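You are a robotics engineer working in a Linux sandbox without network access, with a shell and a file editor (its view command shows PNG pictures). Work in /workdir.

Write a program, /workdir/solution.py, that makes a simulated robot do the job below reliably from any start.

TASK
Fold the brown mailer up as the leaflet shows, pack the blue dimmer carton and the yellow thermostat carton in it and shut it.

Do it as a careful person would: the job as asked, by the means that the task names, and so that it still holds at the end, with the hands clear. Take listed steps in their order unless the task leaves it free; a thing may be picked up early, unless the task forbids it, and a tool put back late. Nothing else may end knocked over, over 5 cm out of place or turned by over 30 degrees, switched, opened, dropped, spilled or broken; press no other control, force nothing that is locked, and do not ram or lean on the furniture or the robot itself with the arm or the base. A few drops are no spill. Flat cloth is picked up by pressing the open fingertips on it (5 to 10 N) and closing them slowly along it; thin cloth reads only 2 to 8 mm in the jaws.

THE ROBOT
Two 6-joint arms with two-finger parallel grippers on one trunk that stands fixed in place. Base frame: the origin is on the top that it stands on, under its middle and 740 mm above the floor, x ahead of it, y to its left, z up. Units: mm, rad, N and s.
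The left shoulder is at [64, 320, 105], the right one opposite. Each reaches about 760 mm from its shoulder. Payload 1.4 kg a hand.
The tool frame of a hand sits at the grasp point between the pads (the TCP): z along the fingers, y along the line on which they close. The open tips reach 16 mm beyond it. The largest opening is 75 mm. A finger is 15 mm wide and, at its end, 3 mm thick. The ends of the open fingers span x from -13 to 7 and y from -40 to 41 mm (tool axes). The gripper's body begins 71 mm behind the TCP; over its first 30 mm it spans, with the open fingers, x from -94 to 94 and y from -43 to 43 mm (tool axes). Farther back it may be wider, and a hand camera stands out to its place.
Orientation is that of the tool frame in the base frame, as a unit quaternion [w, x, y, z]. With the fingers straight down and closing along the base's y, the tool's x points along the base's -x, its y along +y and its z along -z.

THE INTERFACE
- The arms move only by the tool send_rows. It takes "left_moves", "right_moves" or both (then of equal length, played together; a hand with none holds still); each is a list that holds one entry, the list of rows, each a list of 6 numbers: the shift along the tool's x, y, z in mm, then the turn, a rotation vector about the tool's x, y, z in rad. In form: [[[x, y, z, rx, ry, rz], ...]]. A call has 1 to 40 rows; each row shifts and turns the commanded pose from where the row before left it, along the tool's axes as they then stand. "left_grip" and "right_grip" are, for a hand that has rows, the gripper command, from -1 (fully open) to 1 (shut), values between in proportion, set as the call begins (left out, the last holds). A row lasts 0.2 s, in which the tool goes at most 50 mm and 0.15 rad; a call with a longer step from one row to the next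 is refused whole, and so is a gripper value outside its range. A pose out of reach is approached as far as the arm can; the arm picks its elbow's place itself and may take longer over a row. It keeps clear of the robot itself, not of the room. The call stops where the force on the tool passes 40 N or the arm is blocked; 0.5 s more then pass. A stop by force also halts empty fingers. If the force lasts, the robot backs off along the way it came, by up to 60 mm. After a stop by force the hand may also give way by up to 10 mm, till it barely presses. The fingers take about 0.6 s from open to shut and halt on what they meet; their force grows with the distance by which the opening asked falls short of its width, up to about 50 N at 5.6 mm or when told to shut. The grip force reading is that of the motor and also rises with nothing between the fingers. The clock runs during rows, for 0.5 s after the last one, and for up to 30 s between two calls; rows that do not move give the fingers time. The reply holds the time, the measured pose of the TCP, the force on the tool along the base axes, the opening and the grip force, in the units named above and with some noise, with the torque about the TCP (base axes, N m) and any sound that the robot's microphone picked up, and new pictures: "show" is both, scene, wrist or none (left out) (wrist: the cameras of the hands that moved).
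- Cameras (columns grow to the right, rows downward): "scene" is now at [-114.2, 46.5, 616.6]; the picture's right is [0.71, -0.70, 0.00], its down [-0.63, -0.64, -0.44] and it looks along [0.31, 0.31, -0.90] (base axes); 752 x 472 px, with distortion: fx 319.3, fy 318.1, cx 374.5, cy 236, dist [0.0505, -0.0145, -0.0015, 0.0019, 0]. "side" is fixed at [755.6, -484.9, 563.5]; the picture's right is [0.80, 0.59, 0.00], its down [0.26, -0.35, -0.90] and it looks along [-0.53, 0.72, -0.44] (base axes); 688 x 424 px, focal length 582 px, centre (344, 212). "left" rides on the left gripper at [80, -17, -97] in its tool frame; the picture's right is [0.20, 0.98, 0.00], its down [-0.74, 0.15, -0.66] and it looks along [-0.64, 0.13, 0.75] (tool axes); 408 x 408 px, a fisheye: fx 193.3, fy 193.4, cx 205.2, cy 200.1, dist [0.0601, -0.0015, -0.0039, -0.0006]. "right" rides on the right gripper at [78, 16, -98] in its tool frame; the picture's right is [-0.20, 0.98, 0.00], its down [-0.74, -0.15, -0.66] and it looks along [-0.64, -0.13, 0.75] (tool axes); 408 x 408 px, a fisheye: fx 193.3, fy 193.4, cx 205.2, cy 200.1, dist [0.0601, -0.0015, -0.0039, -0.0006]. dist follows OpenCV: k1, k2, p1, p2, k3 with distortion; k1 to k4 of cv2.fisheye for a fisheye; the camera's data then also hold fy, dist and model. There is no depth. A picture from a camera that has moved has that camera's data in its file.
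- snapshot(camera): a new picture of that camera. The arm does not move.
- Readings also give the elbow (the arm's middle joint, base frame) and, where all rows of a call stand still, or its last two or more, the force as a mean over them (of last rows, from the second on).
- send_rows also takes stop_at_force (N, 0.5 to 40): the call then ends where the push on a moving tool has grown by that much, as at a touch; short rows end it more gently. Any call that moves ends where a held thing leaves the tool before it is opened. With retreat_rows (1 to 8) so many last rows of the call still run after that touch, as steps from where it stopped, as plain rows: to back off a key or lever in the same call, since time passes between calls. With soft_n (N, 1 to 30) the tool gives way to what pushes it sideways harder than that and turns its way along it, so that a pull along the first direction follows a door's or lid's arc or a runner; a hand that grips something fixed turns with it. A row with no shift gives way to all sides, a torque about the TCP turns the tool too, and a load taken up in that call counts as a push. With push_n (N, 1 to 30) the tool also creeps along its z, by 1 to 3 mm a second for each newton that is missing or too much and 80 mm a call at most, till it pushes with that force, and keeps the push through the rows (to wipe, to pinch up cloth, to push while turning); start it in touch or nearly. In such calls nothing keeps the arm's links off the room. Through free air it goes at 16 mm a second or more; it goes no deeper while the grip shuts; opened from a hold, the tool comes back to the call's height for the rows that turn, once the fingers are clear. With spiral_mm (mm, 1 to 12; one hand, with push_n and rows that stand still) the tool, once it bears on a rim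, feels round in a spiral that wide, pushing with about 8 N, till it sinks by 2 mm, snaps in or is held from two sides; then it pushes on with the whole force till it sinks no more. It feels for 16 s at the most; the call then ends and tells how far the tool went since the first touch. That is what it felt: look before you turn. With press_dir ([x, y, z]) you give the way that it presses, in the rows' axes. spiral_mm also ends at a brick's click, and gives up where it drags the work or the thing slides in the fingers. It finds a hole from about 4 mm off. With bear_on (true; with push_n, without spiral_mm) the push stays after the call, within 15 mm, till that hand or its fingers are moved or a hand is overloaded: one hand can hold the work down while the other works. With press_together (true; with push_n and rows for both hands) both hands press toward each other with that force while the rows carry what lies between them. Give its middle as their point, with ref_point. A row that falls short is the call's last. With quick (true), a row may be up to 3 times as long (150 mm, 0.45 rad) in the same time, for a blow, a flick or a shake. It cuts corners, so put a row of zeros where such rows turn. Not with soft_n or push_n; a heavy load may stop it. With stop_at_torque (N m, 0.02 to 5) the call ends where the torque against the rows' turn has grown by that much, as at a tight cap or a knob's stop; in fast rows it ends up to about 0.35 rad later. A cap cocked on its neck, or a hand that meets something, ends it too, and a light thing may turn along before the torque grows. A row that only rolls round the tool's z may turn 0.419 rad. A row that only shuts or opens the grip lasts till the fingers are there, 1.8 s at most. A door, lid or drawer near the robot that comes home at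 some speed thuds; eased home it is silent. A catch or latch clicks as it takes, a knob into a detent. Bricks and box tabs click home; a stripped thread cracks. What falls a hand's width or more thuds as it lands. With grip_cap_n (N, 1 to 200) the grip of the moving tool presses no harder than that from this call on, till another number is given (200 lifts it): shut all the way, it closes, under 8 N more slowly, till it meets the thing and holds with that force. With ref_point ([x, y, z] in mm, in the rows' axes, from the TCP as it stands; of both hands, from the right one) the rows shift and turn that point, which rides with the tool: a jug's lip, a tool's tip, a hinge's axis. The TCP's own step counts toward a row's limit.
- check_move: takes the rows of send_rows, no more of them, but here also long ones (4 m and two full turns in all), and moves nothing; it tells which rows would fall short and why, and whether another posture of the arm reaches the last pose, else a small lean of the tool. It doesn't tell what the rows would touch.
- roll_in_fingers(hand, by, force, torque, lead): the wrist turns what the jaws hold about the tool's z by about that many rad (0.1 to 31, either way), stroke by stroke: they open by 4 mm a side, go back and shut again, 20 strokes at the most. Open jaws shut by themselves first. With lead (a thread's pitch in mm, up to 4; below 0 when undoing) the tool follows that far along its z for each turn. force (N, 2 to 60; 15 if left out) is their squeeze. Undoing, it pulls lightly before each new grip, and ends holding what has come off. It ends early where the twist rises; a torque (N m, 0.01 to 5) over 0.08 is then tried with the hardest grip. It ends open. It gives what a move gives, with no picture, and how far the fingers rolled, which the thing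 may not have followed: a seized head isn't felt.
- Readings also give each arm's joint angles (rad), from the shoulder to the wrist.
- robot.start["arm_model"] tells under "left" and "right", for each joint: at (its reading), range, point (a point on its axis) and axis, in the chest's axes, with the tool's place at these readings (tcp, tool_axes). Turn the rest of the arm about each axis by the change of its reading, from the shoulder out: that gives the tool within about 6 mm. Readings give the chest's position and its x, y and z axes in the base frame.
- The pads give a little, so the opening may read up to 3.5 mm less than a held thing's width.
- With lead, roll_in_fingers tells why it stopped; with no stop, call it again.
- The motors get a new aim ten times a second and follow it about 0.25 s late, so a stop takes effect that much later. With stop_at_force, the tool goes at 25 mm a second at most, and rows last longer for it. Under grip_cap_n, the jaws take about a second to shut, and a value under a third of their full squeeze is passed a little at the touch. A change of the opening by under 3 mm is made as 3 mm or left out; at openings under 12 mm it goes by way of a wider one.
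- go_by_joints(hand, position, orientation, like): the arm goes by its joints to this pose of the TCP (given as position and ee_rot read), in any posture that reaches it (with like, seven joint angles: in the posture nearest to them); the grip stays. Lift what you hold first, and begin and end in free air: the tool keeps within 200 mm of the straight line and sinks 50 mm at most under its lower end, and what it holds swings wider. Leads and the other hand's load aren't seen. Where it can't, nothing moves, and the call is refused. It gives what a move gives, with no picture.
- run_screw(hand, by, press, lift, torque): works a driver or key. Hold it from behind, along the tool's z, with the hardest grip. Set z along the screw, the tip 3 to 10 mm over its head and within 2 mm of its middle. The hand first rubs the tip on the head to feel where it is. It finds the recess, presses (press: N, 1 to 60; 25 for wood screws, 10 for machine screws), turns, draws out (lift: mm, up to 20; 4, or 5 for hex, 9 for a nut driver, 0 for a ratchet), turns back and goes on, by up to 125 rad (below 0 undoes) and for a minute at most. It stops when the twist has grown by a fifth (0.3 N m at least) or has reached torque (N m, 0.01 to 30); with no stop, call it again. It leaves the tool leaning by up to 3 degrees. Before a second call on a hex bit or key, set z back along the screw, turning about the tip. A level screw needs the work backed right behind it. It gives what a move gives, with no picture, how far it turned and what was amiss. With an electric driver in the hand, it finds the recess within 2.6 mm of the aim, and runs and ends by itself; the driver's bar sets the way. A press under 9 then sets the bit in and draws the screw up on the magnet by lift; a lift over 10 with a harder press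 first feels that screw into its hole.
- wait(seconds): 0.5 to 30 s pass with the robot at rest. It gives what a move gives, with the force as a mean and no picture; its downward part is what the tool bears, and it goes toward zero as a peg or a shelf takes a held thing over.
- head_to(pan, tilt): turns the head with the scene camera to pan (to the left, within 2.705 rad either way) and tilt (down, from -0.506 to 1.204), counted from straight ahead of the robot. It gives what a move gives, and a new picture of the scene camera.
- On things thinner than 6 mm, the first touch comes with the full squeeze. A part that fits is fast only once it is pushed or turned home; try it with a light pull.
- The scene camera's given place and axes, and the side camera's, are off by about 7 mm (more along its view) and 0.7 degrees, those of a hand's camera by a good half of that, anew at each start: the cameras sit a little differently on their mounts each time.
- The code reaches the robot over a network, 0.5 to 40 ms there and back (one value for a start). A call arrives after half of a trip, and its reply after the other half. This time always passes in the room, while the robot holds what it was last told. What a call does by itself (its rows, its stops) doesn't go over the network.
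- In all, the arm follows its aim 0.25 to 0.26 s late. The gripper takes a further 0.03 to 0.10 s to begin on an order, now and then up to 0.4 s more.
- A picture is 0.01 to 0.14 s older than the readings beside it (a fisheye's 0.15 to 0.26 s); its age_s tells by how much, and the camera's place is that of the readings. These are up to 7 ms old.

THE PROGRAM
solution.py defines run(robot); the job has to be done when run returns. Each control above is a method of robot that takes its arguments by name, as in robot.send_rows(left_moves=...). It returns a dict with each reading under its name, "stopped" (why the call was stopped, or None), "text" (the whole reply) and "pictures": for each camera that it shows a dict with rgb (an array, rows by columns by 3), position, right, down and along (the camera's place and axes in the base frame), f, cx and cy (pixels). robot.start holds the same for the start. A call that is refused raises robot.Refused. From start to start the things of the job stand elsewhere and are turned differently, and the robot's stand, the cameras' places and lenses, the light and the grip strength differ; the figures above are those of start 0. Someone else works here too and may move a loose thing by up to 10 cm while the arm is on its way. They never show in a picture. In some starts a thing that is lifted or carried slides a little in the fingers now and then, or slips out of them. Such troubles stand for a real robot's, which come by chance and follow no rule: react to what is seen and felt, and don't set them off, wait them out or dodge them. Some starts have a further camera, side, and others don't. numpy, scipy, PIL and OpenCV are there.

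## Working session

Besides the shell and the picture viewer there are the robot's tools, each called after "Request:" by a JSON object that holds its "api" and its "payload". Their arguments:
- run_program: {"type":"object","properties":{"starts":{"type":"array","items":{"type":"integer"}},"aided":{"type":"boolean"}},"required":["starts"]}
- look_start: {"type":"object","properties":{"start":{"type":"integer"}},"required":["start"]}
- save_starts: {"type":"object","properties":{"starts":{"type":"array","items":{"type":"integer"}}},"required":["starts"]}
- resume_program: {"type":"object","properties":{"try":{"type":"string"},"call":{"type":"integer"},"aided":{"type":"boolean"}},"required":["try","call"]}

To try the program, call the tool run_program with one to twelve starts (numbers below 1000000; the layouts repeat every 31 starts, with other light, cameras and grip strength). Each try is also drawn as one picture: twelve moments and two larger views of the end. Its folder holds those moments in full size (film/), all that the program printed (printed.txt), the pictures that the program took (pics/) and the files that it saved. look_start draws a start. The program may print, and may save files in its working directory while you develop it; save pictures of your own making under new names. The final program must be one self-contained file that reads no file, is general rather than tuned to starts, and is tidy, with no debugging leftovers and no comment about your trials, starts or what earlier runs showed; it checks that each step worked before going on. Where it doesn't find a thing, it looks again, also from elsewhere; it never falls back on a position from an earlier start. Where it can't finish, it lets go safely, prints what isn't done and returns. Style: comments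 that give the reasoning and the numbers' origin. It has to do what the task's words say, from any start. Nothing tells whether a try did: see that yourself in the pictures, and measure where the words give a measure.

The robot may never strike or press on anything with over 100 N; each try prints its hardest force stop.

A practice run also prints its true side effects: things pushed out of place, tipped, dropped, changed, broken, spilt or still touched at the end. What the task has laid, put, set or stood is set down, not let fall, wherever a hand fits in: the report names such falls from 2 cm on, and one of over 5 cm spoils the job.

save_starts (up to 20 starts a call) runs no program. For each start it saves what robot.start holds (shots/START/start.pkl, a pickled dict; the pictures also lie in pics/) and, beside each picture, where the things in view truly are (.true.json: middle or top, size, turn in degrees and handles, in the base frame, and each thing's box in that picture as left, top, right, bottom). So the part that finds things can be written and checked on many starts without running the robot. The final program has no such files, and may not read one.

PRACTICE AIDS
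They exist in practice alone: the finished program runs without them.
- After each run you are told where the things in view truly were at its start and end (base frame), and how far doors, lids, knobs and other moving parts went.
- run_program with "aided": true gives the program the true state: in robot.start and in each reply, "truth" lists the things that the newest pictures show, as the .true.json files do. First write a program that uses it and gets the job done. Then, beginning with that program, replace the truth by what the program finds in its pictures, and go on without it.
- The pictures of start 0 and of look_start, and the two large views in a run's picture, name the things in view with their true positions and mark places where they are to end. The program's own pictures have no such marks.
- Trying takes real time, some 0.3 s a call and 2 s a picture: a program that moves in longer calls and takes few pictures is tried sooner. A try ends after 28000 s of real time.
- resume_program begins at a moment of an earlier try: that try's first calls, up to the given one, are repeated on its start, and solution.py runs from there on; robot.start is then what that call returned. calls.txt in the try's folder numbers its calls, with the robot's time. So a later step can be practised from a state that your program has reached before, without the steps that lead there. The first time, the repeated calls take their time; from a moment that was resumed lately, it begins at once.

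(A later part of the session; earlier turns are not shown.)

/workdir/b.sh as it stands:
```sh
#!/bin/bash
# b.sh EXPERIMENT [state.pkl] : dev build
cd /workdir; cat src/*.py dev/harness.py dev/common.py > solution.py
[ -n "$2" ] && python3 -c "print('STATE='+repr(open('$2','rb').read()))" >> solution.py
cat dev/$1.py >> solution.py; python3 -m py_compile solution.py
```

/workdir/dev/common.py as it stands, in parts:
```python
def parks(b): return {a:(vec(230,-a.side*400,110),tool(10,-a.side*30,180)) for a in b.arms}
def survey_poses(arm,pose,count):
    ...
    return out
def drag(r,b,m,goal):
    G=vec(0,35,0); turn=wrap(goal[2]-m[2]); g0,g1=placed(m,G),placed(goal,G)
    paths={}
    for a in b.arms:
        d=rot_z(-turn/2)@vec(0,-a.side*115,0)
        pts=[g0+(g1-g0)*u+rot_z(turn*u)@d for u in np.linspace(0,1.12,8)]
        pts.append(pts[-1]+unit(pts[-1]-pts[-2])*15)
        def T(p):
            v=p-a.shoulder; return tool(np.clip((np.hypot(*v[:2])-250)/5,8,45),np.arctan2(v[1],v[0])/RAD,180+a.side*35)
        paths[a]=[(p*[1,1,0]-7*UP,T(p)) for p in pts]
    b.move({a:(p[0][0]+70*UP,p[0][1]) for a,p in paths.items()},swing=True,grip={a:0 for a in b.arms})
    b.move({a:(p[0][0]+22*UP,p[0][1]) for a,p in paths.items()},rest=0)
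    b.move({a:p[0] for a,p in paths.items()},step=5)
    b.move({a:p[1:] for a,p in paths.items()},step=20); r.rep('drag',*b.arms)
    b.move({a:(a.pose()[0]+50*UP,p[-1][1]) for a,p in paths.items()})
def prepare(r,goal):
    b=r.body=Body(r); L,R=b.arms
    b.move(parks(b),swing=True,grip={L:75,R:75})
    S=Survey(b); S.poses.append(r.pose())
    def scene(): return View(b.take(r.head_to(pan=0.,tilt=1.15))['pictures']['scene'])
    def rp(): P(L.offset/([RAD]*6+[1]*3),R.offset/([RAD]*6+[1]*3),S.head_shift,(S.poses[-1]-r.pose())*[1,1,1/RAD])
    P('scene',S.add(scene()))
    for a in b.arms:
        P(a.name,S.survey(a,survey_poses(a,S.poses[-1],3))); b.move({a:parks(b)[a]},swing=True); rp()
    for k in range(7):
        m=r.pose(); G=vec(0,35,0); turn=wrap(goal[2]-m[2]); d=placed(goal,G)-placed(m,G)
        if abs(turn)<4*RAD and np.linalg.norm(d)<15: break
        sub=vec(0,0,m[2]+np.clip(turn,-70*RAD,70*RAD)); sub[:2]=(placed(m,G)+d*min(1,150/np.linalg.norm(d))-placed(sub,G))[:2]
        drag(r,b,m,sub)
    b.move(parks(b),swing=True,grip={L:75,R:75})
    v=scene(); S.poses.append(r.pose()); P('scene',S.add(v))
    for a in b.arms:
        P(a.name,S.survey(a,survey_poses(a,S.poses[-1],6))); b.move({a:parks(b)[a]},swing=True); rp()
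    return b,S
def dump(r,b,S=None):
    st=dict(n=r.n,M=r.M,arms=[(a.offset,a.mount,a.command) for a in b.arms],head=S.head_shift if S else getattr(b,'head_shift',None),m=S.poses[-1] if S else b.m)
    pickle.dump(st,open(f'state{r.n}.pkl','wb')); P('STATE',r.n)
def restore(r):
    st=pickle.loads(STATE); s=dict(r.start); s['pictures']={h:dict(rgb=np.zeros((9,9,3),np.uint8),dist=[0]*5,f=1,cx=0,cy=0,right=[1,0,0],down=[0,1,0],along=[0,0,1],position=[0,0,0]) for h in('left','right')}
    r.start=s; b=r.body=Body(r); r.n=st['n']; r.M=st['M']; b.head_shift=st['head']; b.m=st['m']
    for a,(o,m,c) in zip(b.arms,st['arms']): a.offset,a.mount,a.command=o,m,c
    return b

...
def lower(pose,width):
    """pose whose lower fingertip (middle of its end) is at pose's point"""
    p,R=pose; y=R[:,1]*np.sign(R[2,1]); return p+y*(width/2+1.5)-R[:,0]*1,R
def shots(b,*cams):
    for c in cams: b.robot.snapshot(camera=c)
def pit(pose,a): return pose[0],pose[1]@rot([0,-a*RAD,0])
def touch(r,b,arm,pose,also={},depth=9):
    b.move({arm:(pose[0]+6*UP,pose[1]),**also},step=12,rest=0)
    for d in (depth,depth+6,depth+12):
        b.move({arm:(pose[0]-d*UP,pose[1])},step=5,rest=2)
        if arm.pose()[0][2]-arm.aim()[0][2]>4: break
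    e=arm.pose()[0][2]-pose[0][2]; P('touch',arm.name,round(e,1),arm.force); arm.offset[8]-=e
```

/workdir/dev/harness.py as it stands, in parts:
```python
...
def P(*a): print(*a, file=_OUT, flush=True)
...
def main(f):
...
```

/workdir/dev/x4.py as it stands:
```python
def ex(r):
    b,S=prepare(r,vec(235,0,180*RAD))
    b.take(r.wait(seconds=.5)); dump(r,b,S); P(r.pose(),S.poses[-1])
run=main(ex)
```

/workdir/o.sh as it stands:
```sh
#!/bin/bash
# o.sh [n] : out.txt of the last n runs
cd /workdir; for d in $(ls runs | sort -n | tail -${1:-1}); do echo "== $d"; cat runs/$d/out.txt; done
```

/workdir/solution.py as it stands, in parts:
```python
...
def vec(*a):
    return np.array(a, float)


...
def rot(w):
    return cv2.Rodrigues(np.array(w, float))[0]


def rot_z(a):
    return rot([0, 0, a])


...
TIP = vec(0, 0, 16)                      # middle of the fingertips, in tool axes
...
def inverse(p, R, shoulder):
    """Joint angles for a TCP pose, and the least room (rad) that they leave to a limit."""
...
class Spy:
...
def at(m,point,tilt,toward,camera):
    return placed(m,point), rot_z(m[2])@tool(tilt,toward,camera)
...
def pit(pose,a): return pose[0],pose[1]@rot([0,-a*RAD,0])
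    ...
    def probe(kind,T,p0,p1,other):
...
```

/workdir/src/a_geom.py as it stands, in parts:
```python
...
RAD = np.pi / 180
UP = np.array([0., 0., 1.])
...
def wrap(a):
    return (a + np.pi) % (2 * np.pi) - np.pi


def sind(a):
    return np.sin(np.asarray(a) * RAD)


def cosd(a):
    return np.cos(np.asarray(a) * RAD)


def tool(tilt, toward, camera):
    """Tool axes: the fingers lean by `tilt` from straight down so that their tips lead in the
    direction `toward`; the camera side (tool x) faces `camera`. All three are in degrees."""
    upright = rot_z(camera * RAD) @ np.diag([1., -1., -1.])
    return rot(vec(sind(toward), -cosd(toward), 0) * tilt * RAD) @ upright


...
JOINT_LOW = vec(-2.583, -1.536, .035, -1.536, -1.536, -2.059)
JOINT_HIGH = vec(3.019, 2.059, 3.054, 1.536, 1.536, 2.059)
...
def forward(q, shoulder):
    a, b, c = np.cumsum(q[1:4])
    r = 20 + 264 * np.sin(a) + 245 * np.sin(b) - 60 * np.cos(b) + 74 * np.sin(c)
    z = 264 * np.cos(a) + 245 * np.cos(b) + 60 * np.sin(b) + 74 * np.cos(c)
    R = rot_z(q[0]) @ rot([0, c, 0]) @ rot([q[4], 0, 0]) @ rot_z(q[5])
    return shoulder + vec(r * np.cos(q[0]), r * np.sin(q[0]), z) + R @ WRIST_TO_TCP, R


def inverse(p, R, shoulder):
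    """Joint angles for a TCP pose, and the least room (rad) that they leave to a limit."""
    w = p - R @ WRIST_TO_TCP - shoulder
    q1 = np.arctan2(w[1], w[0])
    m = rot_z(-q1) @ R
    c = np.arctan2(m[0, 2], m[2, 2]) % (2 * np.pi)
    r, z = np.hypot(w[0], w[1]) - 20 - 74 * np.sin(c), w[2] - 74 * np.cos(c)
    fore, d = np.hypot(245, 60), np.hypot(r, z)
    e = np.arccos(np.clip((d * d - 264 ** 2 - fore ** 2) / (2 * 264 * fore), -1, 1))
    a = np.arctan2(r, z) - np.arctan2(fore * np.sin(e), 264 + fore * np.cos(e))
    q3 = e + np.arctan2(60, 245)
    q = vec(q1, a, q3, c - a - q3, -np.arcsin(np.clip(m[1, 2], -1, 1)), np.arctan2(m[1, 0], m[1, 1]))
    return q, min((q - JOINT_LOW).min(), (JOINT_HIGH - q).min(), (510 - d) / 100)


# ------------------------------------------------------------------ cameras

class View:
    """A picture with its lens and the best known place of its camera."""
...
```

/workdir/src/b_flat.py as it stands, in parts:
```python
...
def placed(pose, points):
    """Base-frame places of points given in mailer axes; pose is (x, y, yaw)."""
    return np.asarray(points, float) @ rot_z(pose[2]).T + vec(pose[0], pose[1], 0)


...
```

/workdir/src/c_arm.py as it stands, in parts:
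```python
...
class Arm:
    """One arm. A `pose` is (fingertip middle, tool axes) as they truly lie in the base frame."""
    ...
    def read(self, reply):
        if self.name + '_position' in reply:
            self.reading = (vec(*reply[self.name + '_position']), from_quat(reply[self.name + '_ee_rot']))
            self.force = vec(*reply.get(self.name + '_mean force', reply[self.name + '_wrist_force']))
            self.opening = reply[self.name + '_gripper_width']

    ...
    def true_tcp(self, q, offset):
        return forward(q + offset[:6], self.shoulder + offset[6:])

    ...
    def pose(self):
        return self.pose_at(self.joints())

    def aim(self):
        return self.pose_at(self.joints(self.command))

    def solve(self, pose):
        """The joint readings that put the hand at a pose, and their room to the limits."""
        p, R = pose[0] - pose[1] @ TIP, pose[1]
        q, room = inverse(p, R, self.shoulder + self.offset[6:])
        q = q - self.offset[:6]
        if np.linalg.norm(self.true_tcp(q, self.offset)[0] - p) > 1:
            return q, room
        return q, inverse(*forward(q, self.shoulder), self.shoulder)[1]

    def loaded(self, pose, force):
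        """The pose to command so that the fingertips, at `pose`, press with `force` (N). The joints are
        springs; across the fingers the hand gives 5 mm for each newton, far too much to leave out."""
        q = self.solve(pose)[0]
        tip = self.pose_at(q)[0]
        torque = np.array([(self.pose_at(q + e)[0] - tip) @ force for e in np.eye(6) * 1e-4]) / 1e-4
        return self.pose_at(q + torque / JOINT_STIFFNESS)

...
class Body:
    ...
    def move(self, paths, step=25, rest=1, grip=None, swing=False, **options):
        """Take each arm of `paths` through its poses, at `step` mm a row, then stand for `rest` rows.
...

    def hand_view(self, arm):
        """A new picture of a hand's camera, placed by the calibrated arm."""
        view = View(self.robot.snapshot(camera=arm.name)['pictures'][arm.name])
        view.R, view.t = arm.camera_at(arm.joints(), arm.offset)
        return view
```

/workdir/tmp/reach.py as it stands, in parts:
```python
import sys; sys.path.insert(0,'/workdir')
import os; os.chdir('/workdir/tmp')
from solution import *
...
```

```bash
cd /workdir && cat > tmp/fitc.py <<'E'
import sys,os,pickle,glob; sys.path.insert(0,'/workdir'); os.chdir('/workdir/tmp')
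from solution import *
d=pickle.load(open(glob.glob('../runs/023*/probe.pkl')[0],'rb'))
def frames(pose,side):
    sh=vec(60,-300*side,105); p,R=pose; p=p-R@TIP; q,_=inverse(p,R,sh)
    a,b,c=np.cumsum(q[1:4]); Z=rot_z(q[0]); Y=lambda t:Z@rot([0,t,0])
    s=sh+Z@vec(20,0,0); e=s+Y(a)@vec(0,0,264); j=e+Y(b)@vec(-60,0,245); w=j+Y(c)@vec(0,0,74)
    return [(Z,sh),(Y(a),s),(Y(b),e),(Y(c),w),(R,p),(np.eye(3),np.zeros(3))]
# frame, a, b, r
C=dict(base=(0,[0,0,-105],[10,0,0],45),upper=(1,[0,0,0],[0,0,264],38),fore=(2,[-60,0,30],[-60,0,245],36),wrist=(3,[-10,0,0],[-60,0,0],32),
 cyl=(4,[-44,0,-110],[-44,0,-160],31),r1=(4,[-70,25,-80],[-15,25,-85],20),r2=(4,[-70,-25,-80],[-15,-25,-85],20),cam=(4,[80,16,-108],[0,0,-130],20),
 f1=(4,[0,3,10],[-25,12,-50],8),f2=(4,[0,-3,10],[-25,-12,-50],8),mast=(5,[0,0,0],[-114,46,616],30))
names=list(C); x0=np.concatenate([np.r_[c[1],c[2],c[3]] for c in C.values()]).astype(float)
S=[]
for kind,ps,other,k,why,wr,wl in d:
    if k==0 or (kind=='other' and 'body' in why): continue
    fo=frames(other,-1)
    if k is None: S.append((frames(ps[-1],1),fo,wr,wl,0,kind)); S.append((frames(ps[-6],1),fo,wr,wl,0,kind))
    else: S.append((frames(((ps[k][0]+ps[k-1][0])/2,ps[k][1]),1),fo,wr,wl,1,kind))
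FR=np.array([[[f[0] for f in s[i]] for s in S] for i in(0,1)]);FT=np.array([[[f[1] for f in s[i]] for s in S] for i in(0,1)])
Wd=np.array([[s[2] for s in S],[s[3] for s in S]]); hit=np.array([s[4] for s in S])>0; kind=np.array([s[5] for s in S])
def seg(a,b,c,e):
    u,v,w=b-a,e-c,a-c; dot=lambda x,y:(x*y).sum(-1); A,B,Cc,D,E=dot(u,u),dot(u,v),dot(v,v),dot(u,w),dot(v,w)
    s=np.clip((B*E-Cc*D)/(A*Cc-B*B+1e-6),0,1); t=np.clip((B*s+E)/Cc,0,1); s=np.clip((B*t-D)/A,0,1)
    return np.linalg.norm(w+u*s[...,None]-v*t[...,None],axis=-1)
def dist(x,arg=False):
    x=x.reshape(-1,7); E=[]
    for i in(0,1):
        o=[]
        for n,c in zip(names,x):
            f=C[n][0]; off=np.zeros((len(S),3)); off[:,1]=Wd[i]/2*{'f1':1,'f2':-1}.get(n,0); mir=vec(1,-1 if(i and n=='cam') else 1,1)
            o.append([np.einsum('nij,nj->ni',FR[i,:,f],c[k:k+3]*mir+off)+FT[i,:,f] for k in(0,3)])
        E.append(np.array(o))
    prs=[(a,0,b_) for a in range(3,10) for b_ in(0,1,10)]+[(2,0,10)]+[(a,1,b_) for a in range(2,10) for b_ in range(2,10)]
    D=np.array([seg(*E[0][a],*E[i][b_])-x[a,6]-x[b_,6] for a,i,b_ in prs])
    return (D.min(0),[(names[prs[k][0]],names[prs[k][2]]) for k in D.argmin(0)]) if arg else D.min(0)
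def f(x):
    D=dist(x); return np.r_[np.where(hit,D,np.minimum(D,0))/3,(x-x0)/10]
def rep(x):
    D,A=dist(x,True)
    for k in('own','mast','other'): print(k,np.percentile(D[hit&(kind==k)],[0,10,50,90,100]),np.percentile(D[~hit&(kind==k)],[0,3,10]))
    import collections; print(collections.Counter(a for a,h in zip(A,hit) if h).most_common(14))
rep(x0); o=least_squares(f,x0,loss='soft_l1',max_nfev=60); rep(o.x)
for n,c in zip(names,o.x.reshape(-1,7)): print(n,c.round())
E
python3 tmp/fitc.py
```

```text
own [-10.7  -4.    7.2  21.7  28.4] [-1.2  7.9 15.2]
mast [-28.3 -10.5   8.4  28.7  87.6] [-21.5  -5.3   3.6]
other [-47.2 -27.1  -4.2  16.6  35.7] [-36.8 -28.4 -21.8]
[(('r1', 'r2'), 32), (('cam', 'mast'), 31), (('wrist', 'wrist'), 26), (('f1', 'r2'), 25), (('cam', 'upper'), 20), (('f1', 'mast'), 19), (('r1', 'cam'), 15), (('cam', 'cyl'), 14), (('wrist', 'mast'), 8), (('r1', 'wrist'), 8), (('r2', 'r2'), 8), (('cam', 'wrist'), 8), (('cyl', 'cam'), 7), (('cam', 'base'), 6)]
own [-5.8 -3.5  0.1  3.   8.9] [-10.   -0.3   6.1]
mast [-12.4  -5.1   0.3   7.4  76.6] [-5.6  1.9  4.1]
other [-14.4  -4.5   0.1   6.9  21.4] [-12.4  -2.   -0. ]
[(('wrist', 'fore'), 42), (('wrist', 'wrist'), 38), (('cam', 'mast'), 28), (('f1', 'mast'), 26), (('cam', 'wrist'), 20), (('cam', 'upper'), 16), (('r1', 'wrist'), 14), (('fore', 'wrist'), 9), (('cam', 'base'), 8), (('cyl', 'wrist'), 8), (('r1', 'cam'), 7), (('f1', 'r2'), 7), (('r1', 'r2'), 7), (('r2', 'base'), 5)]
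base [  -6.  -24. -102.   14.   -2.   13.   50.]
upper [ 15.  -2.  -8.  -9.  -7. 263.  38.]
fore [-55.  39.  32. -66.  -1. 254.  47.]
wrist [ -9.  -5.   6. -71.  -4.   5.  31.]
cyl [ -30.   10. -136.  -42.   15. -164.   18.]
r1 [-85.  62. -54. -63.  36. -83.   2.]
r2 [-76. -45. -88.  -7. -56. -77.   3.]
cam [  88.   17. -112.    0.   -9. -123.    9.]
f1 [ -6.  11.  13.  -4.  28. -64.   2.]
f2 [  4.  -1.  28.  -9. -24. -51.   1.]
mast [  30.    7.    0. -206.  -15.  612.   31.]
```

```bash
cd /workdir && python3 - <<'E'
s=open('src/a_geom.py').read()
s=s.replace('''

# ------------------------------------------------------------------ cameras''','''

def to_segment(points, a, b):
    u = np.clip((points - a) @ (b - a) / ((b - a) @ (b - a)), 0, 1)
    return np.linalg.norm(points - a - u[:, None] * (b - a), axis=1)


# Balls round the hand's camera, rack ends, fingertips and wrist (tool axes, radius); their sizes and
# those of the robot's foot, upper arm and mast are fitted to what check_move refuses.
HAND_BALLS = vec([85, 0, -110, 22], [-80, 45, -70, 15], [-80, -45, -70, 15], [0, 0, 0, 25], [-44, 0, -166, 45])


def body_gap(q, shoulder):
    """How far (mm) the hand is from its own arm and from the head's mast."""
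    p, R = forward(q, shoulder)
    balls, out = HAND_BALLS[:, :3] @ R.T + p, vec(np.cos(q[0]), np.sin(q[0]), 0)
    pivot = shoulder + 20 * out
    elbow = pivot + 264 * (np.sin(q[1]) * out + np.cos(q[1]) * UP)
    rods = ((shoulder - 105 * UP, pivot, 50), (pivot, elbow, 38), (vec(25, 0, 0), vec(-200, 0, 612), 32))
    return min((to_segment(balls, a, b) - HAND_BALLS[:, 3]).min() - radius for a, b, radius in rods)


# ------------------------------------------------------------------ cameras''')
open('src/a_geom.py','w').write(s)
s=open('src/c_arm.py').read()
s=s.replace('''        """The joint readings that put the hand at a pose, and their room to the limits."""''','''        """The joint readings that put the hand at a pose, and their room (rad) to the limits;
        200 mm between the hand and the robot's body count as one radian."""''')
s=s.replace('''        return q, inverse(*forward(q, self.shoulder), self.shoulder)[1]''','''        return q, min((q - JOINT_LOW).min(), (JOINT_HIGH - q).min(), body_gap(q, self.shoulder) / 200)''')
s=s.replace('''        q = q - self.offset[:6]
        if np.linalg.norm(self.true_tcp(q, self.offset)[0] - p) > 1:
            return q, room
''','''        q = q - self.offset[:6]
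''')
s=s.replace("q, room = inverse(p, R, self.shoulder + self.offset[6:])","q, stretch = inverse(p, R, self.shoulder + self.offset[6:])")
s=s.replace("body_gap(q, self.shoulder) / 200)","stretch, body_gap(q, self.shoulder) / 200)")
open('src/c_arm.py','w').write(s)
s=open('src/a_geom.py').read()
s=s.replace('"""Joint angles for a TCP pose, and the least room (rad) that they leave to a limit."""','"""Joint angles for a TCP pose, and how far the arm is from being stretched out (100 mm as one)."""')
s=s.replace("return q, min((q - JOINT_LOW).min(), (JOINT_HIGH - q).min(), (510 - d) / 100)","return q, (510 - d) / 100")
open('src/a_geom.py','w').write(s)
E
./b.sh x5 runs/017_start8/state80.pkl; cat > tmp/t.py <<'E'
import sys,os,pickle,glob; sys.path.insert(0,'/workdir'); os.chdir('/workdir/tmp')
from solution import *
d=pickle.load(open(glob.glob('../runs/023*/probe.pkl')[0],'rb')); sh=vec(60,-300,105)
for kind in('own','mast'):
    g=lambda p:body_gap(inverse(p[0]-p[1]@TIP,p[1],sh)[0],sh)
    print(kind,np.percentile([g(x[1][x[3]]) for x in d if x[0]==kind and x[3]],[0,10,50,90,97,100]))
E
python3 tmp/t.py
cat > tmp/reach.py <<'E'
import sys; sys.path.insert(0,'/workdir')
import os; os.chdir('/workdir/tmp')
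from solution import *
_s=pickle.load(open('../shots/8/start.pkl','rb')); ARM={1:Arm('right',_s),-1:Arm('left',_s)}
def room(side,pose): return ARM[side].solve(pose)[1]/RAD
def rmap(fs,xs,ys,yaws):
    for yaw in yaws:
        print('yaw',yaw,'y',ys)
        for x in xs:
            print(' x',x,' | '.join(' '.join('%3d'%min(room(s,p) for s,p in f(vec(x,y,yaw*RAD))) for f in fs) for y in ys))
if __name__=='__main__':
    def prise(m): return [(1,pit(at(m,[0,300,0],15,-90,0),5)),(1,pit(at(m,[0,300,40],15,-90,0),5))]
    def swing(m):
        o=[(1,pit(at(m,[0,255,100],40,-90,0),30))]
        return o+[(1,pit(at(m,[0,59+210*cosd(a),210*sind(a)],90-a,-90,0),30)) for a in (55,70,80)]
    def push(m): return [(1,pit(at(m,[0,y,z],t,-90,0),5)) for y,z,t in ((230,20,40),(160,10,40),(85,44,40),(59,50,35),(20,30,25))]
    def hold(m): return [(-1,at(m,[0,-25,5],50,90,0))]
    rmap([prise,swing,push,hold],(200,230,260,290),(-120,-60,0,60),(180,195,210))
E
python3 tmp/reach.py
```

```text
own [-30.8 -24.1  -2.4  20.9  38.2  45.9]
mast [-40.7 -15.4   3.   26.8  39.7  77.2]
yaw 180 y (-120, -60, 0, 60)
 x 200  19  -5  -7  17 |   3  -2 -12  21 | -10 -13 -13  22 |  -9   1  -3  13
 x 230  22   3  -1  25 |   7  -1  -4  28 |  -3  -6  -4  28 |  -2   2   1  16
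 x 260  24  10   5  33 |  13   2   3  36 |   4  -1   3  35 |   5   5   7  22
 x 290  24  15  13  41 |  20   8  12  44 |  13   4  12  40 |  13  10  15  28
yaw 195 y (-120, -60, 0, 60)
 x 200  21   0   0  10 |  22   9   5  11 |  14   2   7  11 |  12   4  11   7
 x 230  20   6   9  18 |  24  14  13  19 |  22  10  15  17 |  20  11  20  13
 x 260  19  10  11  26 |  23  20  20  26 |  27  18  23  22 |  28  19  28  19
 x 290  17  13   9  34 |  21  23  18  34 |  25  24  27  29 |  28  24  34  26
yaw 210 y (-120, -60, 0, 60)
 x 200  17   0   6   9 |  20  13  13   3 |  23  23  21   5 |  26  24  28   0
 x 230  14   2   3  16 |  18  14  10  12 |  21  24  18   9 |  23  25  24   3
 x 260  11   2   0  23 |  15  14   7  20 |  18  24  13  14 |  20  25  20   8
 x 290   6   0  -5  31 |  10  13   2  27 |  13  24   8  19 |  15  24  14  14
```

```bash
cd /workdir && cat > tmp/t.py <<'E'
import sys,os,pickle,glob; sys.path.insert(0,'/workdir'); os.chdir('/workdir/tmp')
from solution import *
d=pickle.load(open(glob.glob('../runs/023*/probe.pkl')[0],'rb')); sh=vec(60,-300,105)
S=[(x[1][x[3]] if x[3] else x[1][-1],bool(x[3]),x[0]) for x in d if x[0]!='other' and x[3]!=0]
Q=[inverse(p[0]-p[1]@TIP,p[1],sh)[0] for p,_,_ in S]; F=[forward(q,sh) for q in Q]; hit=np.array([s[1] for s in S]); kind=np.array([s[2] for s in S])
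def gaps(x):
    B=x[:28].reshape(7,4); o=[]
    for q,(p,R) in zip(Q,F):
        balls,out=B[:,:3]@R.T+p,vec(np.cos(q[0]),np.sin(q[0]),0); pv=sh+20*out; el=pv+264*(np.sin(q[1])*out+np.cos(q[1])*UP)
        rods=((sh-105*UP,pv,x[28]),(pv,el,x[29]),(vec(x[31],0,0),vec(x[32],0,612),x[30]),(vec(x[31],0,0),vec(x[31],0,x[34]),x[33]))
        o.append([to_segment(balls,a,b)-B[:,3]-r for a,b,r in rods])
    return np.array(o)
x0=np.r_[85,16,-110,15, -80,55,-65,12, -80,-55,-65,12, 0,35,10,5, 0,-35,10,5,-44,0,-166,45,30,0,-125,15, 50,38,28,10,-200,45,30.]
def f(x):
    D=gaps(x).min((1,2)); return np.r_[np.where(hit,D+2,np.minimum(D,0))/3,(x-x0)/15]
o=least_squares(f,x0,loss='soft_l1',max_nfev=30); print(o.x.round())
G=gaps(o.x); D=G.min((1,2))
for k in('own','mast'): print(np.percentile(D[hit&(kind==k)],[0,10,50,90,97,100]))
import collections; print(collections.Counter(tuple(map(int,np.unravel_index(g.argmin(),g.shape))) for g in G[hit]))
for i in np.where(hit&(D>12))[0]: print(kind[i],D[i].round(),S[i][0][0],(Q[i]/RAD).round())
E
python3 tmp/t.py
```

```text
[  89.   19. -106.    6.  -79.   51.  -74.   16.  -41.  -47.  -59.   11.  -10.   35.  -29.   24.    9.  -54.  -10.    7.  -60.   12. -157.   38.   17.   -6. -112.   20.   54.   45.   31.   22. -181.   43.   29.]
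[-12.1  -6.8  -2.1   4.2   8.    8.5]
[-14.9  -8.5  -1.6   7.   23.3  76.3]
Counter({(2, 0): 23, (3, 3): 16, (0, 0): 15, (2, 3): 12, (1, 0): 9, (0, 6): 7, (0, 2): 6, (0, 4): 4, (3, 0): 4, (2, 5): 4, (0, 5): 3, (0, 1): 2, (2, 1): 2, (3, 1): 1, (2, 6): 1})
mast 27.0 [ 106.5 -114.7  149.9] [107. -10. 112.  85.  40.  34.]
mast 23.0 [130.9 -48.1  83.1] [103. -13. 133.  47.  54.  55.]
mast 76.0 [174.6 198.5   3.5] [81. 44. 69. 45. 16. 22.]
```

```bash
cd /workdir && python3 - <<'E'
s=open('src/a_geom.py').read()
s=s.replace("HAND_BALLS = vec([85, 0, -110, 22], [-80, 45, -70, 15], [-80, -45, -70, 15], [0, 0, 0, 25], [-44, 0, -166, 45])",
"HAND_BALLS = vec([88, 0, -108, 20], [17, 0, -112, 20], [-79, 50, -72, 15], [-79, -50, -72, 15], [0, 35, -15, 24],\n                 [0, -35, -15, 24], [-60, 0, -157, 40])")
s=s.replace("rods = ((shoulder - 105 * UP, pivot, 50), (pivot, elbow, 38), (vec(25, 0, 0), vec(-200, 0, 612), 32))","rods = ((shoulder - 105 * UP, pivot, 54), (pivot, elbow, 45), (vec(25, 0, 0), vec(-181, 0, 612), 35))")
open('src/a_geom.py','w').write(s)
E
sed -i 's/vec(235,0,180\*RAD)/vec(255,0,206*RAD)/' dev/x4.py; ./b.sh x4 && N=3 python3 tmp/dry.py 8
```

```text
EXC the left hand cannot reach [232. 202.  -7.]

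calls 19 t 0.0 cpu 1
```

Request:
{"api": "run_program", "payload": {"starts": [8], "aided": true}}

```text
start 8: the program ran to its end; ended at 42 s after 18 calls; force stops 0; side effects: none; picture: runs/024_start8/film.png
truly, at the start (base frame, mm): brown mailer middle [219.0, 135.0, 2.0], turned 94.0 degrees; blue dimmer carton middle [252.0, 468.0, 19.0], turned 48.0 degrees; brown mailer inside top [215.0, 135.0, 3.0], turned 94.0 degrees; yellow thermostat carton middle [185.0, 528.0, 17.0], turned 48.0 degrees; order board middle [220.0, 497.0, 4.0], turned 48.0 degrees; brown mailer left inner wall middle [233.0, -59.0, 2.0], turned to 0.0 degrees (shut 90.0, open 0.0); brown mailer left wall top middle [230.0, -25.0, 2.0], turned to 0.0 degrees (shut 90.0, open 0.0); brown mailer left front ear middle [316.0, 25.0, 2.0], turned to -0.0 degrees (shut 90.0, open 0.0); brown mailer left outer wall middle [228.0, 10.0, 2.0], turned to -0.0 degrees (shut 90.0, open 0.0); brown mailer right inner wall middle [205.0, 328.0, 2.0], turned to 0.0 degrees (shut 90.0, open 0.0); brown mailer right wall top middle [207.0, 294.0, 2.0], turned to 0.0 degrees (shut 90.0, open 0.0); brown mailer left back ear middle [138.0, 12.0, 2.0], turned to 0.0 degrees (shut 90.0, open 0.0); brown mailer right back ear middle [122.0, 244.0, 2.0], turned to 0.0 degrees (shut 90.0, open 0.0); brown mailer right outer wall middle [210.0, 259.0, 2.0], turned to -0.0 degrees (shut 90.0, open 0.0)
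truly, at the end (base frame, mm): brown mailer middle [219.0, 135.0, 2.0], turned 94.0 degrees; blue dimmer carton middle [252.0, 468.0, 19.0], turned 48.0 degrees; brown mailer inside top [215.0, 135.0, 3.0], turned 94.0 degrees; yellow thermostat carton middle [185.0, 528.0, 17.0], turned 48.0 degrees; brown mailer left back ear middle [138.0, 12.0, 2.0], turned to 0.0 degrees (shut 90.0, open 0.0); brown mailer right outer wall middle [210.0, 259.0, 2.0], turned to -0.0 degrees (shut 90.0, open 0.0); brown mailer right front ear middle [299.0, 257.0, 2.0], turned to -0.0 degrees (shut 90.0, open 0.0); brown mailer left lid wing middle [47.0, 17.0, 2.0], turned to 0.0 degrees (shut 90.0, open 0.0); brown mailer right wall top middle [207.0, 294.0, 2.0], turned to 0.0 degrees (shut 90.0, open 0.0); brown mailer back wall middle [129.0, 128.0, 2.0], turned to -0.0 degrees (shut 90.0, open 0.0); brown mailer front wall middle [309.0, 141.0, 2.0], turned to 0.0 degrees (shut 90.0, open 0.0); brown mailer left outer wall middle [228.0, 10.0, 2.0], turned to -0.0 degrees (shut 90.0, open 0.0); brown mailer right inner wall middle [205.0, 328.0, 2.0], turned to 0.0 degrees (shut 90.0, open 0.0); brown mailer lid middle [40.0, 122.0, 2.0], turned to -0.0 degrees (shut 90.0, open 0.0); brown mailer left wall top middle [230.0, -25.0, 2.0], turned to 0.0 degrees (shut 90.0, open 0.0); brown mailer right back ear middle [122.0, 244.0, 2.0], turned to 0.0 degrees (shut 90.0, open 0.0)
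truly, parts that move: brown mailer left inner wall turns from 90 (shut) to 0 (open) degrees: 0 at the start, 0 to 0 on the way, 0 at the end; brown mailer left wall top turns from 90 (shut) to 0 (open) degrees: 0 at the start, 0 to 0 on the way, 0 at the end; brown mailer left front ear turns from 90 (shut) to 0 (open) degrees: -0 at the start, -0 to -0 on the way, -0 at the end; brown mailer left outer wall turns from 90 (shut) to 0 (open) degrees: -0 at the start, -0 to -0 on the way, -0 at the end; brown mailer right inner wall turns from 90 (shut) to 0 (open) degrees: 0 at the start, 0 to 0 on the way, 0 at the end; brown mailer right wall top turns from 90 (shut) to 0 (open) degrees: 0 at the start, 0 to 0 on the way, 0 at the end; brown mailer left back ear turns from 90 (shut) to 0 (open) degrees: 0 at the start, 0 to 0 on the way, 0 at the end; brown mailer right back ear turns from 90 (shut) to 0 (open) degrees: 0 at the start, 0 to 0 on the way, 0 at the end
EXC the right hand cannot reach [118.  38.  -7.]
```

```bash
cd /workdir && ./o.sh | cut -c1-170 | tail -14
```

```text
  File "solution.py", line 670, in ex
    b,S=prepare(r,vec(255,0,206*RAD))
        ~~~~~~~^^^^^^^^^^^^^^^^^^^^^^
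  File "solution.py", line 640, in prepare
    drag(r,b,m,sub)
    ~~~~^^^^^^^^^^^
  File "solution.py", line 624, in drag
    b.move({a:p[0] for a,p in paths.items()},step=5)
    ~~~~~~^^^^^^^^^^^^^^^^^^^^^^^^^^^^^^^^^^^^^^^^^^
  File "solution.py", line 451, in move
    raise Trouble(f'the {arm.name} hand cannot reach {b.round()}')
<run_path>.Trouble: the right hand cannot reach [118.  38.  -7.]

calls 18 t 41.5 cpu 1
```

```bash
cd /workdir && python3 - <<'E'
s=open('src/c_arm.py').read()
s=s.replace('''    def loaded(self''','''    def room(self, poses):
        return min(self.solve(pose)[1] for pose in poses)

    def loaded(self''')
s=s.replace('''    def hand_view(''','''    def touch(self, poses):
        """Lower hands till they bear on what should lie right under them at `poses`, and correct the arms'
        heights by it: pictures fix the height only to 4 mm, more than the card is thick."""
        def lowered(by):
            return {arm: (p - by * UP, R) for arm, (p, R) in poses.items()}

        self.move(lowered(-8), step=12, rest=0)
        for depth in (10, 16):
            self.move(lowered(depth), step=5, rest=2)
            # A free hand rests within 2 mm of its aim; 4.5 mm above it, it presses with about 5 N.
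            landed = [arm for arm in poses if arm.pose()[0][2] - arm.aim()[0][2] > 4.5]
            if len(landed) == len(poses):
                break
        for arm in landed:
            arm.offset[8] -= arm.pose()[0][2] - poses[arm][0][2]
        return landed

    def hand_view(''')
open('src/c_arm.py','w').write(s)
E
cat > src/e_drag.py <<'E'


# ------------------------------------------------------------------ sliding the blank

# Places on the blank (mailer axes) where a fingertip can bear without covering a crease.
PRESS_POINTS = [vec(s * x, y, 4) for x, y in ((0, -90), (65, -90), (0, 0), (60, 0), (125, 0), (190, 0), (65, 90), (0, 180),
                                              (55, 180), (0, 260)) for s in ((1, -1) if x else (1,))]
PIVOT = vec(0, 35, 0)                    # about the middle of the blank's area
TOP_FRICTION = .55                       # of card on the top, from the force that makes it slide


def between(a, b, u):
    """The blank's pose at the part `u` of a slide from a to b: it turns evenly about its middle."""
    yaw = a[2] + wrap(b[2] - a[2]) * u
    middle = placed(a, PIVOT) * (1 - u) + placed(b, PIVOT) * u
    return np.r_[(middle - rot_z(yaw) @ PIVOT)[:2], yaw]


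def bearing_pose(arm, point, turn):
    """Fingertips on a point, leaning the more the farther it is; the camera is `turn` from facing the shoulder."""
    out = point - arm.shoulder
    azimuth = np.arctan2(out[1], out[0]) / RAD
    return point, tool(np.clip((np.hypot(*out[:2]) - 250) / 5, 10, 45), azimuth, azimuth + 180 + arm.side * turn)


def plan_stroke(body, a, b, supported):
    """For each hand the poses in which it follows a point of the blank from a to b, or None if there are none."""
    options = []
    for arm in body.arms:
        options.append([])
        for point in PRESS_POINTS:
            way = [placed(between(a, b, u), point) for u in np.linspace(0, 1, 7)]
            if all(map(supported, way)):
                paths = [[bearing_pose(arm, p, turn) for p in way] for turn in (0, 45, 90)]
                rooms = [arm.room(path[::3] + [(p + 45 * UP, R) for p, R in path[::6]]) for path in paths]
                if max(rooms) > .06:
                    options[-1].append((min(max(rooms), .2), np.array(way), paths[np.argmax(rooms)]))
    # Far apart, the fingertips turn the blank without slipping; side by side, the arms do not cross.
    pairs = [(min(l[0], r[0]) * 500 + min(np.linalg.norm(l[1][0] - r[1][0]), 300), l[2], r[2])
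             for l in options[0] for r in options[1]
             if (l[1] - r[1])[:, 1].min() > 120 and np.linalg.norm(l[1][0] - r[1][0]) > 200]
    return dict(zip(body.arms, max(pairs, key=lambda pair: pair[0])[1:])) if pairs else None


def stroke(body, paths, press=7):
    """Bear on the blank with both shut hands and slide it along their paths."""
    body.move({arm: (path[0][0] + 45 * UP, path[0][1]) for arm, path in paths.items()}, swing=True,
              grip=dict.fromkeys(paths, 0))
    body.touch({arm: path[0] for arm, path in paths.items()})
    pulled = {}
    for arm, path in paths.items():
        moves = np.gradient([p for p, _ in path], axis=0)
        pulls = moves / np.maximum(np.linalg.norm(moves, axis=1), 2)[:, None] * TOP_FRICTION
        pulled[arm] = [arm.loaded(pose, (pull - UP) * press) for pose, pull in zip(path, pulls)]
    body.move(pulled, step=18)
    # The sideways strain is let out first, or the fingers would flick the blank as they leave it.
    body.move({arm: [arm.pose(), (arm.pose()[0] + 45 * UP, path[-1][1])] for arm, path in paths.items()})
E
python3 - <<'E'
s=open('/workdir/dev/common.py').read()
a=s.index('def drag('); e=s.index('def prepare')
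s=s[:a]+s[e:]
a=s.index('    for k in range(7):'); e=s.index("    b.move(parks(b),swing=True,grip={L:75,R:75})\n    v=scene()")
s=s[:a]+'''    for k in range(7):
        m=r.pose(); turn=wrap(goal[2]-m[2]); d=np.linalg.norm(placed(goal,PIVOT)-placed(m,PIVOT))
        if abs(turn)<4*RAD and d<15: break
        for u in (1,.7,.5,.35,.25):
            sub=between(m,goal,u); pl=plan_stroke(b,m,sub,lambda p:p[0]<380)
            if pl: break
        stroke(b,pl); scene(); P('stroke',u,sub*[1,1,1/RAD],r.pose()*[1,1,1/RAD],[(rot_z(-m[2])@(p[0][0]-placed(m,[0,0,0]))).round() for p in pl.values()],L.offset[8].round(1),R.offset[8].round(1))
'''+s[e:]
a=s.index('def touch(r'); s=s[:a]
s=s.replace("survey_poses(a,S.poses[-1],6)","survey_poses(a,S.poses[-1],3)")
open('/workdir/dev/common.py','w').write(s)
E
sed -i 's/vec(255,0,206\*RAD)/vec(255,0,200*RAD)/' dev/x4.py; ./b.sh x4 && N=14 python3 tmp/dry.py 8
```

```text
stroke 1 [255.   0. 200.] [219. 135.  94.] [array([ 65., -90.,   4.]), array([-65.,  90.,   4.])] 0.0 0.0
stroke 1 [255.   0. 200.] [219. 135.  94.] [array([ 65., -90.,   4.]), array([-65.,  90.,   4.])] 0.0 0.0
stroke 1 [255.   0. 200.] [219. 135.  94.] [array([ 65., -90.,   4.]), array([-65.,  90.,   4.])] 0.0 0.0
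stroke 1 [255.   0. 200.] [219. 135.  94.] [array([ 65., -90.,   4.]), array([-65.,  90.,   4.])] 0.0 0.0
stroke 1 [255.   0. 200.] [219. 135.  94.] [array([ 65., -90.,   4.]), array([-65.,  90.,   4.])] 0.0 0.0
scene True
left 0
[0. 0. 0. 0. 0. 0. 0. 0. 0.] [0. 0. 0. 0. 0. 0. 0. 0. 0.] [0. 0. 0. 0. 0. 0.] [0. 0. 0.]
right 0
[0. 0. 0. 0. 0. 0. 0. 0. 0.] [0. 0. 0. 0. 0. 0. 0. 0. 0.] [0. 0. 0. 0. 0. 0.] [0. 0. 0.]
STATE 82
[219.  135.    1.6] [219.  135.    1.6]
calls 82 t 0.0 cpu 3
```

Request:
{"api": "run_program", "payload": {"starts": [8], "aided": true}}

```text
start 8: the program ran to its end; ended at 112 s after 51 calls; force stops 0; side effects: none; picture: runs/025_start8/film.png
truly, at the start (base frame, mm): brown mailer middle [219.0, 135.0, 2.0], turned 94.0 degrees; blue dimmer carton middle [252.0, 468.0, 19.0], turned 48.0 degrees; brown mailer inside top [215.0, 135.0, 3.0], turned 94.0 degrees; yellow thermostat carton middle [185.0, 528.0, 17.0], turned 48.0 degrees; order board middle [220.0, 497.0, 4.0], turned 48.0 degrees; brown mailer left inner wall middle [233.0, -59.0, 2.0], turned to 0.0 degrees (shut 90.0, open 0.0); brown mailer left wall top middle [230.0, -25.0, 2.0], turned to 0.0 degrees (shut 90.0, open 0.0); brown mailer left front ear middle [316.0, 25.0, 2.0], turned to -0.0 degrees (shut 90.0, open 0.0); brown mailer left outer wall middle [228.0, 10.0, 2.0], turned to -0.0 degrees (shut 90.0, open 0.0); brown mailer right inner wall middle [205.0, 328.0, 2.0], turned to 0.0 degrees (shut 90.0, open 0.0); brown mailer right wall top middle [207.0, 294.0, 2.0], turned to 0.0 degrees (shut 90.0, open 0.0); brown mailer left back ear middle [138.0, 12.0, 2.0], turned to 0.0 degrees (shut 90.0, open 0.0); brown mailer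 right back ear middle [122.0, 244.0, 2.0], turned to 0.0 degrees (shut 90.0, open 0.0); brown mailer right outer wall middle [210.0, 259.0, 2.0], turned to -0.0 degrees (shut 90.0, open 0.0)
truly, at the end (base frame, mm): brown mailer middle [253.0, 0.0, 2.0], turned -163.0 degrees; blue dimmer carton middle [252.0, 468.0, 19.0], turned 48.0 degrees; brown mailer inside top [255.0, -4.0, 3.0], turned -163.0 degrees; yellow thermostat carton middle [185.0, 528.0, 17.0], turned 48.0 degrees; order board middle [220.0, 497.0, 4.0], turned 48.0 degrees; brown mailer tuck flap middle [332.0, -253.0, 2.0], turned to -0.0 degrees (shut 90.0, open 0.0); brown mailer right lid wing middle [206.0, -204.0, 2.0], turned to 0.2 degrees (shut 90.0, open 0.0); brown mailer lid middle [307.0, -172.0, 2.0], turned to 0.0 degrees (shut 90.0, open 0.0); brown mailer right back ear middle [169.0, -120.0, 2.0], turned to 0.3 degrees (shut 90.0, open 0.0); brown mailer left front ear middle [338.0, 119.0, 2.0], turned to 0.3 degrees (shut 90.0, open 0.0); brown mailer front wall middle [227.0, 86.0, 2.0], turned to -0.0 degrees (shut 90.0, open 0.0); brown mailer left lid wing middle [408.0, -141.0, 2.0], turned to 0.0 degrees (shut 90.0, open 0.0); brown mailer back wall middle [280.0, -87.0, 2.0], turned to 0.0 degrees (shut 90.0, open 0.0); brown mailer right front ear middle [116.0, 50.0, 2.0], turned to 0.2 degrees (shut 90.0, open 0.0); brown mailer right outer wall middle [134.0, -38.0, 2.0], turned to 0.0 degrees (shut 90.0, open 0.0); brown mailer right wall top middle [101.0, -48.0, 2.0], turned to 0.0 degrees (shut 90.0, open 0.0)
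truly, parts that move: brown mailer left inner wall turns from 90 (shut) to 0 (open) degrees: 0 at the start, 0 to 0 on the way, 0 at the end; brown mailer left wall top turns from 90 (shut) to 0 (open) degrees: 0 at the start, 0 to 0.4 on the way, 0.4 at the end; brown mailer left front ear turns from 90 (shut) to 0 (open) degrees: -0 at the start, -0 to 0.3 on the way, 0.3 at the end; brown mailer left outer wall turns from 90 (shut) to 0 (open) degrees: -0 at the start, -0 to -0 on the way, 0 at the end; brown mailer right inner wall turns from 90 (shut) to 0 (open) degrees: 0 at the start, 0 to 0 on the way, 0 at the end; brown mailer right wall top turns from 90 (shut) to 0 (open) degrees: 0 at the start, 0 to 0 on the way, 0 at the end; brown mailer left back ear turns from 90 (shut) to 0 (open) degrees: 0 at the start, 0 to 0.2 on the way, 0.2 at the end; brown mailer right back ear turns from 90 (shut) to 0 (open) degrees: 0 at the start, 0 to 0.3 on the way, 0.3 at the end
```

```bash
cd /workdir && ./o.sh | cut -c1-190 | tail -17
```

```text
== 025_start8
scene True
left 3
[  0.3  -0.1  -0.   -5.9  -0.6  -1.  -25.7  -0.   -1. ] [-0. -0.  0. -0. -0. -0.  0.  0.  0.] [ 1.3 -5.1  0.3  0.5  0.1 -3.2] [0.7 2.1 0.1]
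right 3
[  0.3  -0.1  -0.   -5.9  -0.6  -1.1 -25.7  -0.2  -1.1] [-0.2 -0.1 -0.   1.4 -0.8 -4.3  5.4  2.  -5.7] [ 1.8 -5.5  0.3  0.5  0.1 -2.8] [0.9 2.2 0.2]
stroke 1 [255.   0. 200.] [219.  10. 156.] [array([ 65., -90.,   4.]), array([-65.,  90.,   4.])] 2.6 -5.9
stroke 1 [255.   0. 200.] [ 248.  -11. -171.] [array([ 65., -90.,   4.]), array([-55., 180.,   4.])] 1.7 -1.3
stroke 1 [ 255.   -0. -160.] [ 253.    0. -163.] [array([ -0., -90.,   4.]), array([ -0., 260.,   4.])] 1.4 -0.1
scene True
left 3
[  0.2   0.3  -0.   -6.2  -0.9  -1.  -26.6   0.4  -0.1] [-0.1 -0.1 -0.   1.4 -0.8 -4.3  5.5  1.8 -5.8] [ 1.2 -7.  -0.4  0.9 -0.2 -2.7] [2.5 2.3 0.3]
right 2
[  0.2   0.3   0.   -6.2  -0.9  -1.  -26.8   0.7   0. ] [-0.  -0.  -0.1  1.3 -0.7 -4.1  5.3  1.  -4.5] [ 0.6 -6.5 -0.4  0.9 -0.2 -3. ] [2.  2.3 0.2]
STATE 51
[253.    0.   -2.8] [255.    2.3  -2.8]
calls 51 t 112.5 cpu 3
```

```bash
cd /workdir && cat > dev/x5.py <<'E'
def ex(r):
    b=restore(r); L,R=b.arms; m=b.m; W=rot_z(m[2])
    def look(t,*c): 
        shots(b,'scene',*c); r.rep(t,R)
    hold=at(m,[0,-25,5.5],50,90,0)
    def fing(p,t,pi=5): return lower(pit(at(m,vec(*p)+.5*UP,t,-90,0),pi),36)
    b.move({L:(hold[0]+40*UP,hold[1]),R:fing([0,303,40],15)},swing=True,grip={L:0,R:36})
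    P([a.name for a in b.touch({R:fing([0,303,0],15)})],R.offset[8])
    b.move({L:hold},step=8,rest=0)
    b.move({L:L.loaded(hold,W@vec(0,4,-22)),R:R.loaded(fing([0,303,0],15),-4*UP)},step=8)
    def arc(a,rho): return vec(0,59+rho*cosd(a),rho*sind(a))
    def edge(a,rho,t,f,down=0): return R.loaded(fing(arc(a,rho),t,min(30,5+a)),-W@vec(0,cosd(a),sind(a))*f-UP*down)
    b.move({R:edge(0,232.5,15,9,5)},step=6); look('push')
    b.move({R:[edge(2,232.5,15,9),edge(12,231,17,7)]},step=12); look('12')
    b.move({R:[edge(22,229,25,5)]},step=15); look('22','right')
    b.move({R:[edge(28,226,42,3)]},step=15); look('28','right','side')
    b.move({R:[edge(28,205,48,0)]},step=15); look('in','right','side')
    def held(a,t,rho=212): return pit(at(m,arc(a,rho),t,-90,0),30)
    b.move({R:held(32,48,205)},grip={R:0},rest=4); look('grip','right','side'); dump(r,b)
    for a in (45,60,75,85):
        b.move({R:held(a,90-a)},step=15); look(f'swing{a}','side')
    dump(r,b)
    b.move({R:held(70,20,210)}); b.move({R:[]},grip={R:40},rest=3); look('open','side')
run=main(ex)
E
./b.sh x5 runs/025_start8/state51.pkl;  N=3 python3 tmp/dry.py 8 235 -3 175
```

```text
92 open: r [-231.2   -0.   204.8] e[-162.3 -114.1    7.5] F[-0.2  0.2  0.2] w40 | M[235.0, -3.0] 175.0 t0 
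calls 92 t 0.0 cpu 0
```

Request:
{"api": "resume_program", "payload": {"try": "025_start8", "call": 51, "aided": true}}

```text
start 8: the program ran to its end; ended at 144 s after 40 calls; force stops 0; side effects: spares box is still touched; picture: runs/026_start8/film.png
truly, at the start (base frame, mm): brown mailer middle [219.0, 135.0, 2.0], turned 94.0 degrees; blue dimmer carton middle [252.0, 468.0, 19.0], turned 48.0 degrees; brown mailer inside top [215.0, 135.0, 3.0], turned 94.0 degrees; yellow thermostat carton middle [185.0, 528.0, 17.0], turned 48.0 degrees; order board middle [220.0, 497.0, 4.0], turned 48.0 degrees; brown mailer left inner wall middle [233.0, -59.0, 2.0], turned to 0.0 degrees (shut 90.0, open 0.0); brown mailer left wall top middle [230.0, -25.0, 2.0], turned to 0.0 degrees (shut 90.0, open 0.0); brown mailer left front ear middle [316.0, 25.0, 2.0], turned to -0.0 degrees (shut 90.0, open 0.0); brown mailer left outer wall middle [228.0, 10.0, 2.0], turned to -0.0 degrees (shut 90.0, open 0.0); brown mailer right inner wall middle [205.0, 328.0, 2.0], turned to 0.0 degrees (shut 90.0, open 0.0); brown mailer right wall top middle [207.0, 294.0, 2.0], turned to 0.0 degrees (shut 90.0, open 0.0); brown mailer left back ear middle [138.0, 12.0, 2.0], turned to 0.0 degrees (shut 90.0, open 0.0); brown mailer right back ear middle [122.0, 244.0, 2.0], turned to 0.0 degrees (shut 90.0, open 0.0); brown mailer right outer wall middle [210.0, 259.0, 2.0], turned to -0.0 degrees (shut 90.0, open 0.0)
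truly, at the end (base frame, mm): brown mailer middle [255.0, 1.0, 2.0], turned -161.0 degrees; blue dimmer carton middle [252.0, 468.0, 19.0], turned 48.0 degrees; brown mailer inside top [256.0, -3.0, 3.0], turned -161.0 degrees; yellow thermostat carton middle [185.0, 528.0, 17.0], turned 48.0 degrees; brown mailer front wall middle [225.0, 86.0, 2.0], turned to 0.4 degrees (shut 90.0, open 0.0); brown mailer left front ear middle [335.0, 123.0, 2.0], turned to 0.3 degrees (shut 90.0, open 0.0); brown mailer right front ear middle [116.0, 47.0, 2.0], turned to 0.4 degrees (shut 90.0, open 0.0); brown mailer left outer wall middle [373.0, 41.0, 2.0], turned to 0.0 degrees (shut 90.0, open 0.0); brown mailer right outer wall middle [137.0, -40.0, 2.0], turned to 0.6 degrees (shut 90.0, open 0.0); brown mailer back wall middle [284.0, -85.0, 2.0], turned to -0.0 degrees (shut 90.0, open 0.0); brown mailer left wall top middle [406.0, 53.0, 2.0], turned to 0.2 degrees (shut 90.0, open 0.0); brown mailer right wall top middle [104.0, -52.0, 2.0], turned to 0.0 degrees (shut 90.0, open 0.0); brown mailer left back ear middle [394.0, -46.0, 2.0], turned to 0.2 degrees (shut 90.0, open 0.0); brown mailer right back ear middle [174.0, -122.0, 2.0], turned to 0.3 degrees (shut 90.0, open 0.0); brown mailer left inner wall middle [438.0, 64.0, 2.0], turned to -0.0 degrees (shut 90.0, open 0.0); brown mailer right inner wall middle [71.0, -63.0, 3.0], turned to 0.0 degrees (shut 90.0, open 0.0)
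truly, parts that move: brown mailer left inner wall turns from 90 (shut) to 0 (open) degrees: 0 at the start, 0 to 0 on the way, -0 at the end; brown mailer left wall top turns from 90 (shut) to 0 (open) degrees: 0 at the start, 0 to 0.4 on the way, 0.2 at the end; brown mailer left front ear turns from 90 (shut) to 0 (open) degrees: -0 at the start, -0 to 0.3 on the way, 0.3 at the end; brown mailer left outer wall turns from 90 (shut) to 0 (open) degrees: -0 at the start, -0 to -0 on the way, 0 at the end; brown mailer right inner wall turns from 90 (shut) to 0 (open) degrees: 0 at the start, 0 to 0 on the way, 0 at the end; brown mailer right wall top turns from 90 (shut) to 0 (open) degrees: 0 at the start, 0 to 0 on the way, 0 at the end; brown mailer left back ear turns from 90 (shut) to 0 (open) degrees: 0 at the start, 0 to 0.2 on the way, 0.2 at the end; brown mailer right back ear turns from 90 (shut) to 0 (open) degrees: 0 at the start, 0 to 0.3 on the way, 0.3 at the end
```

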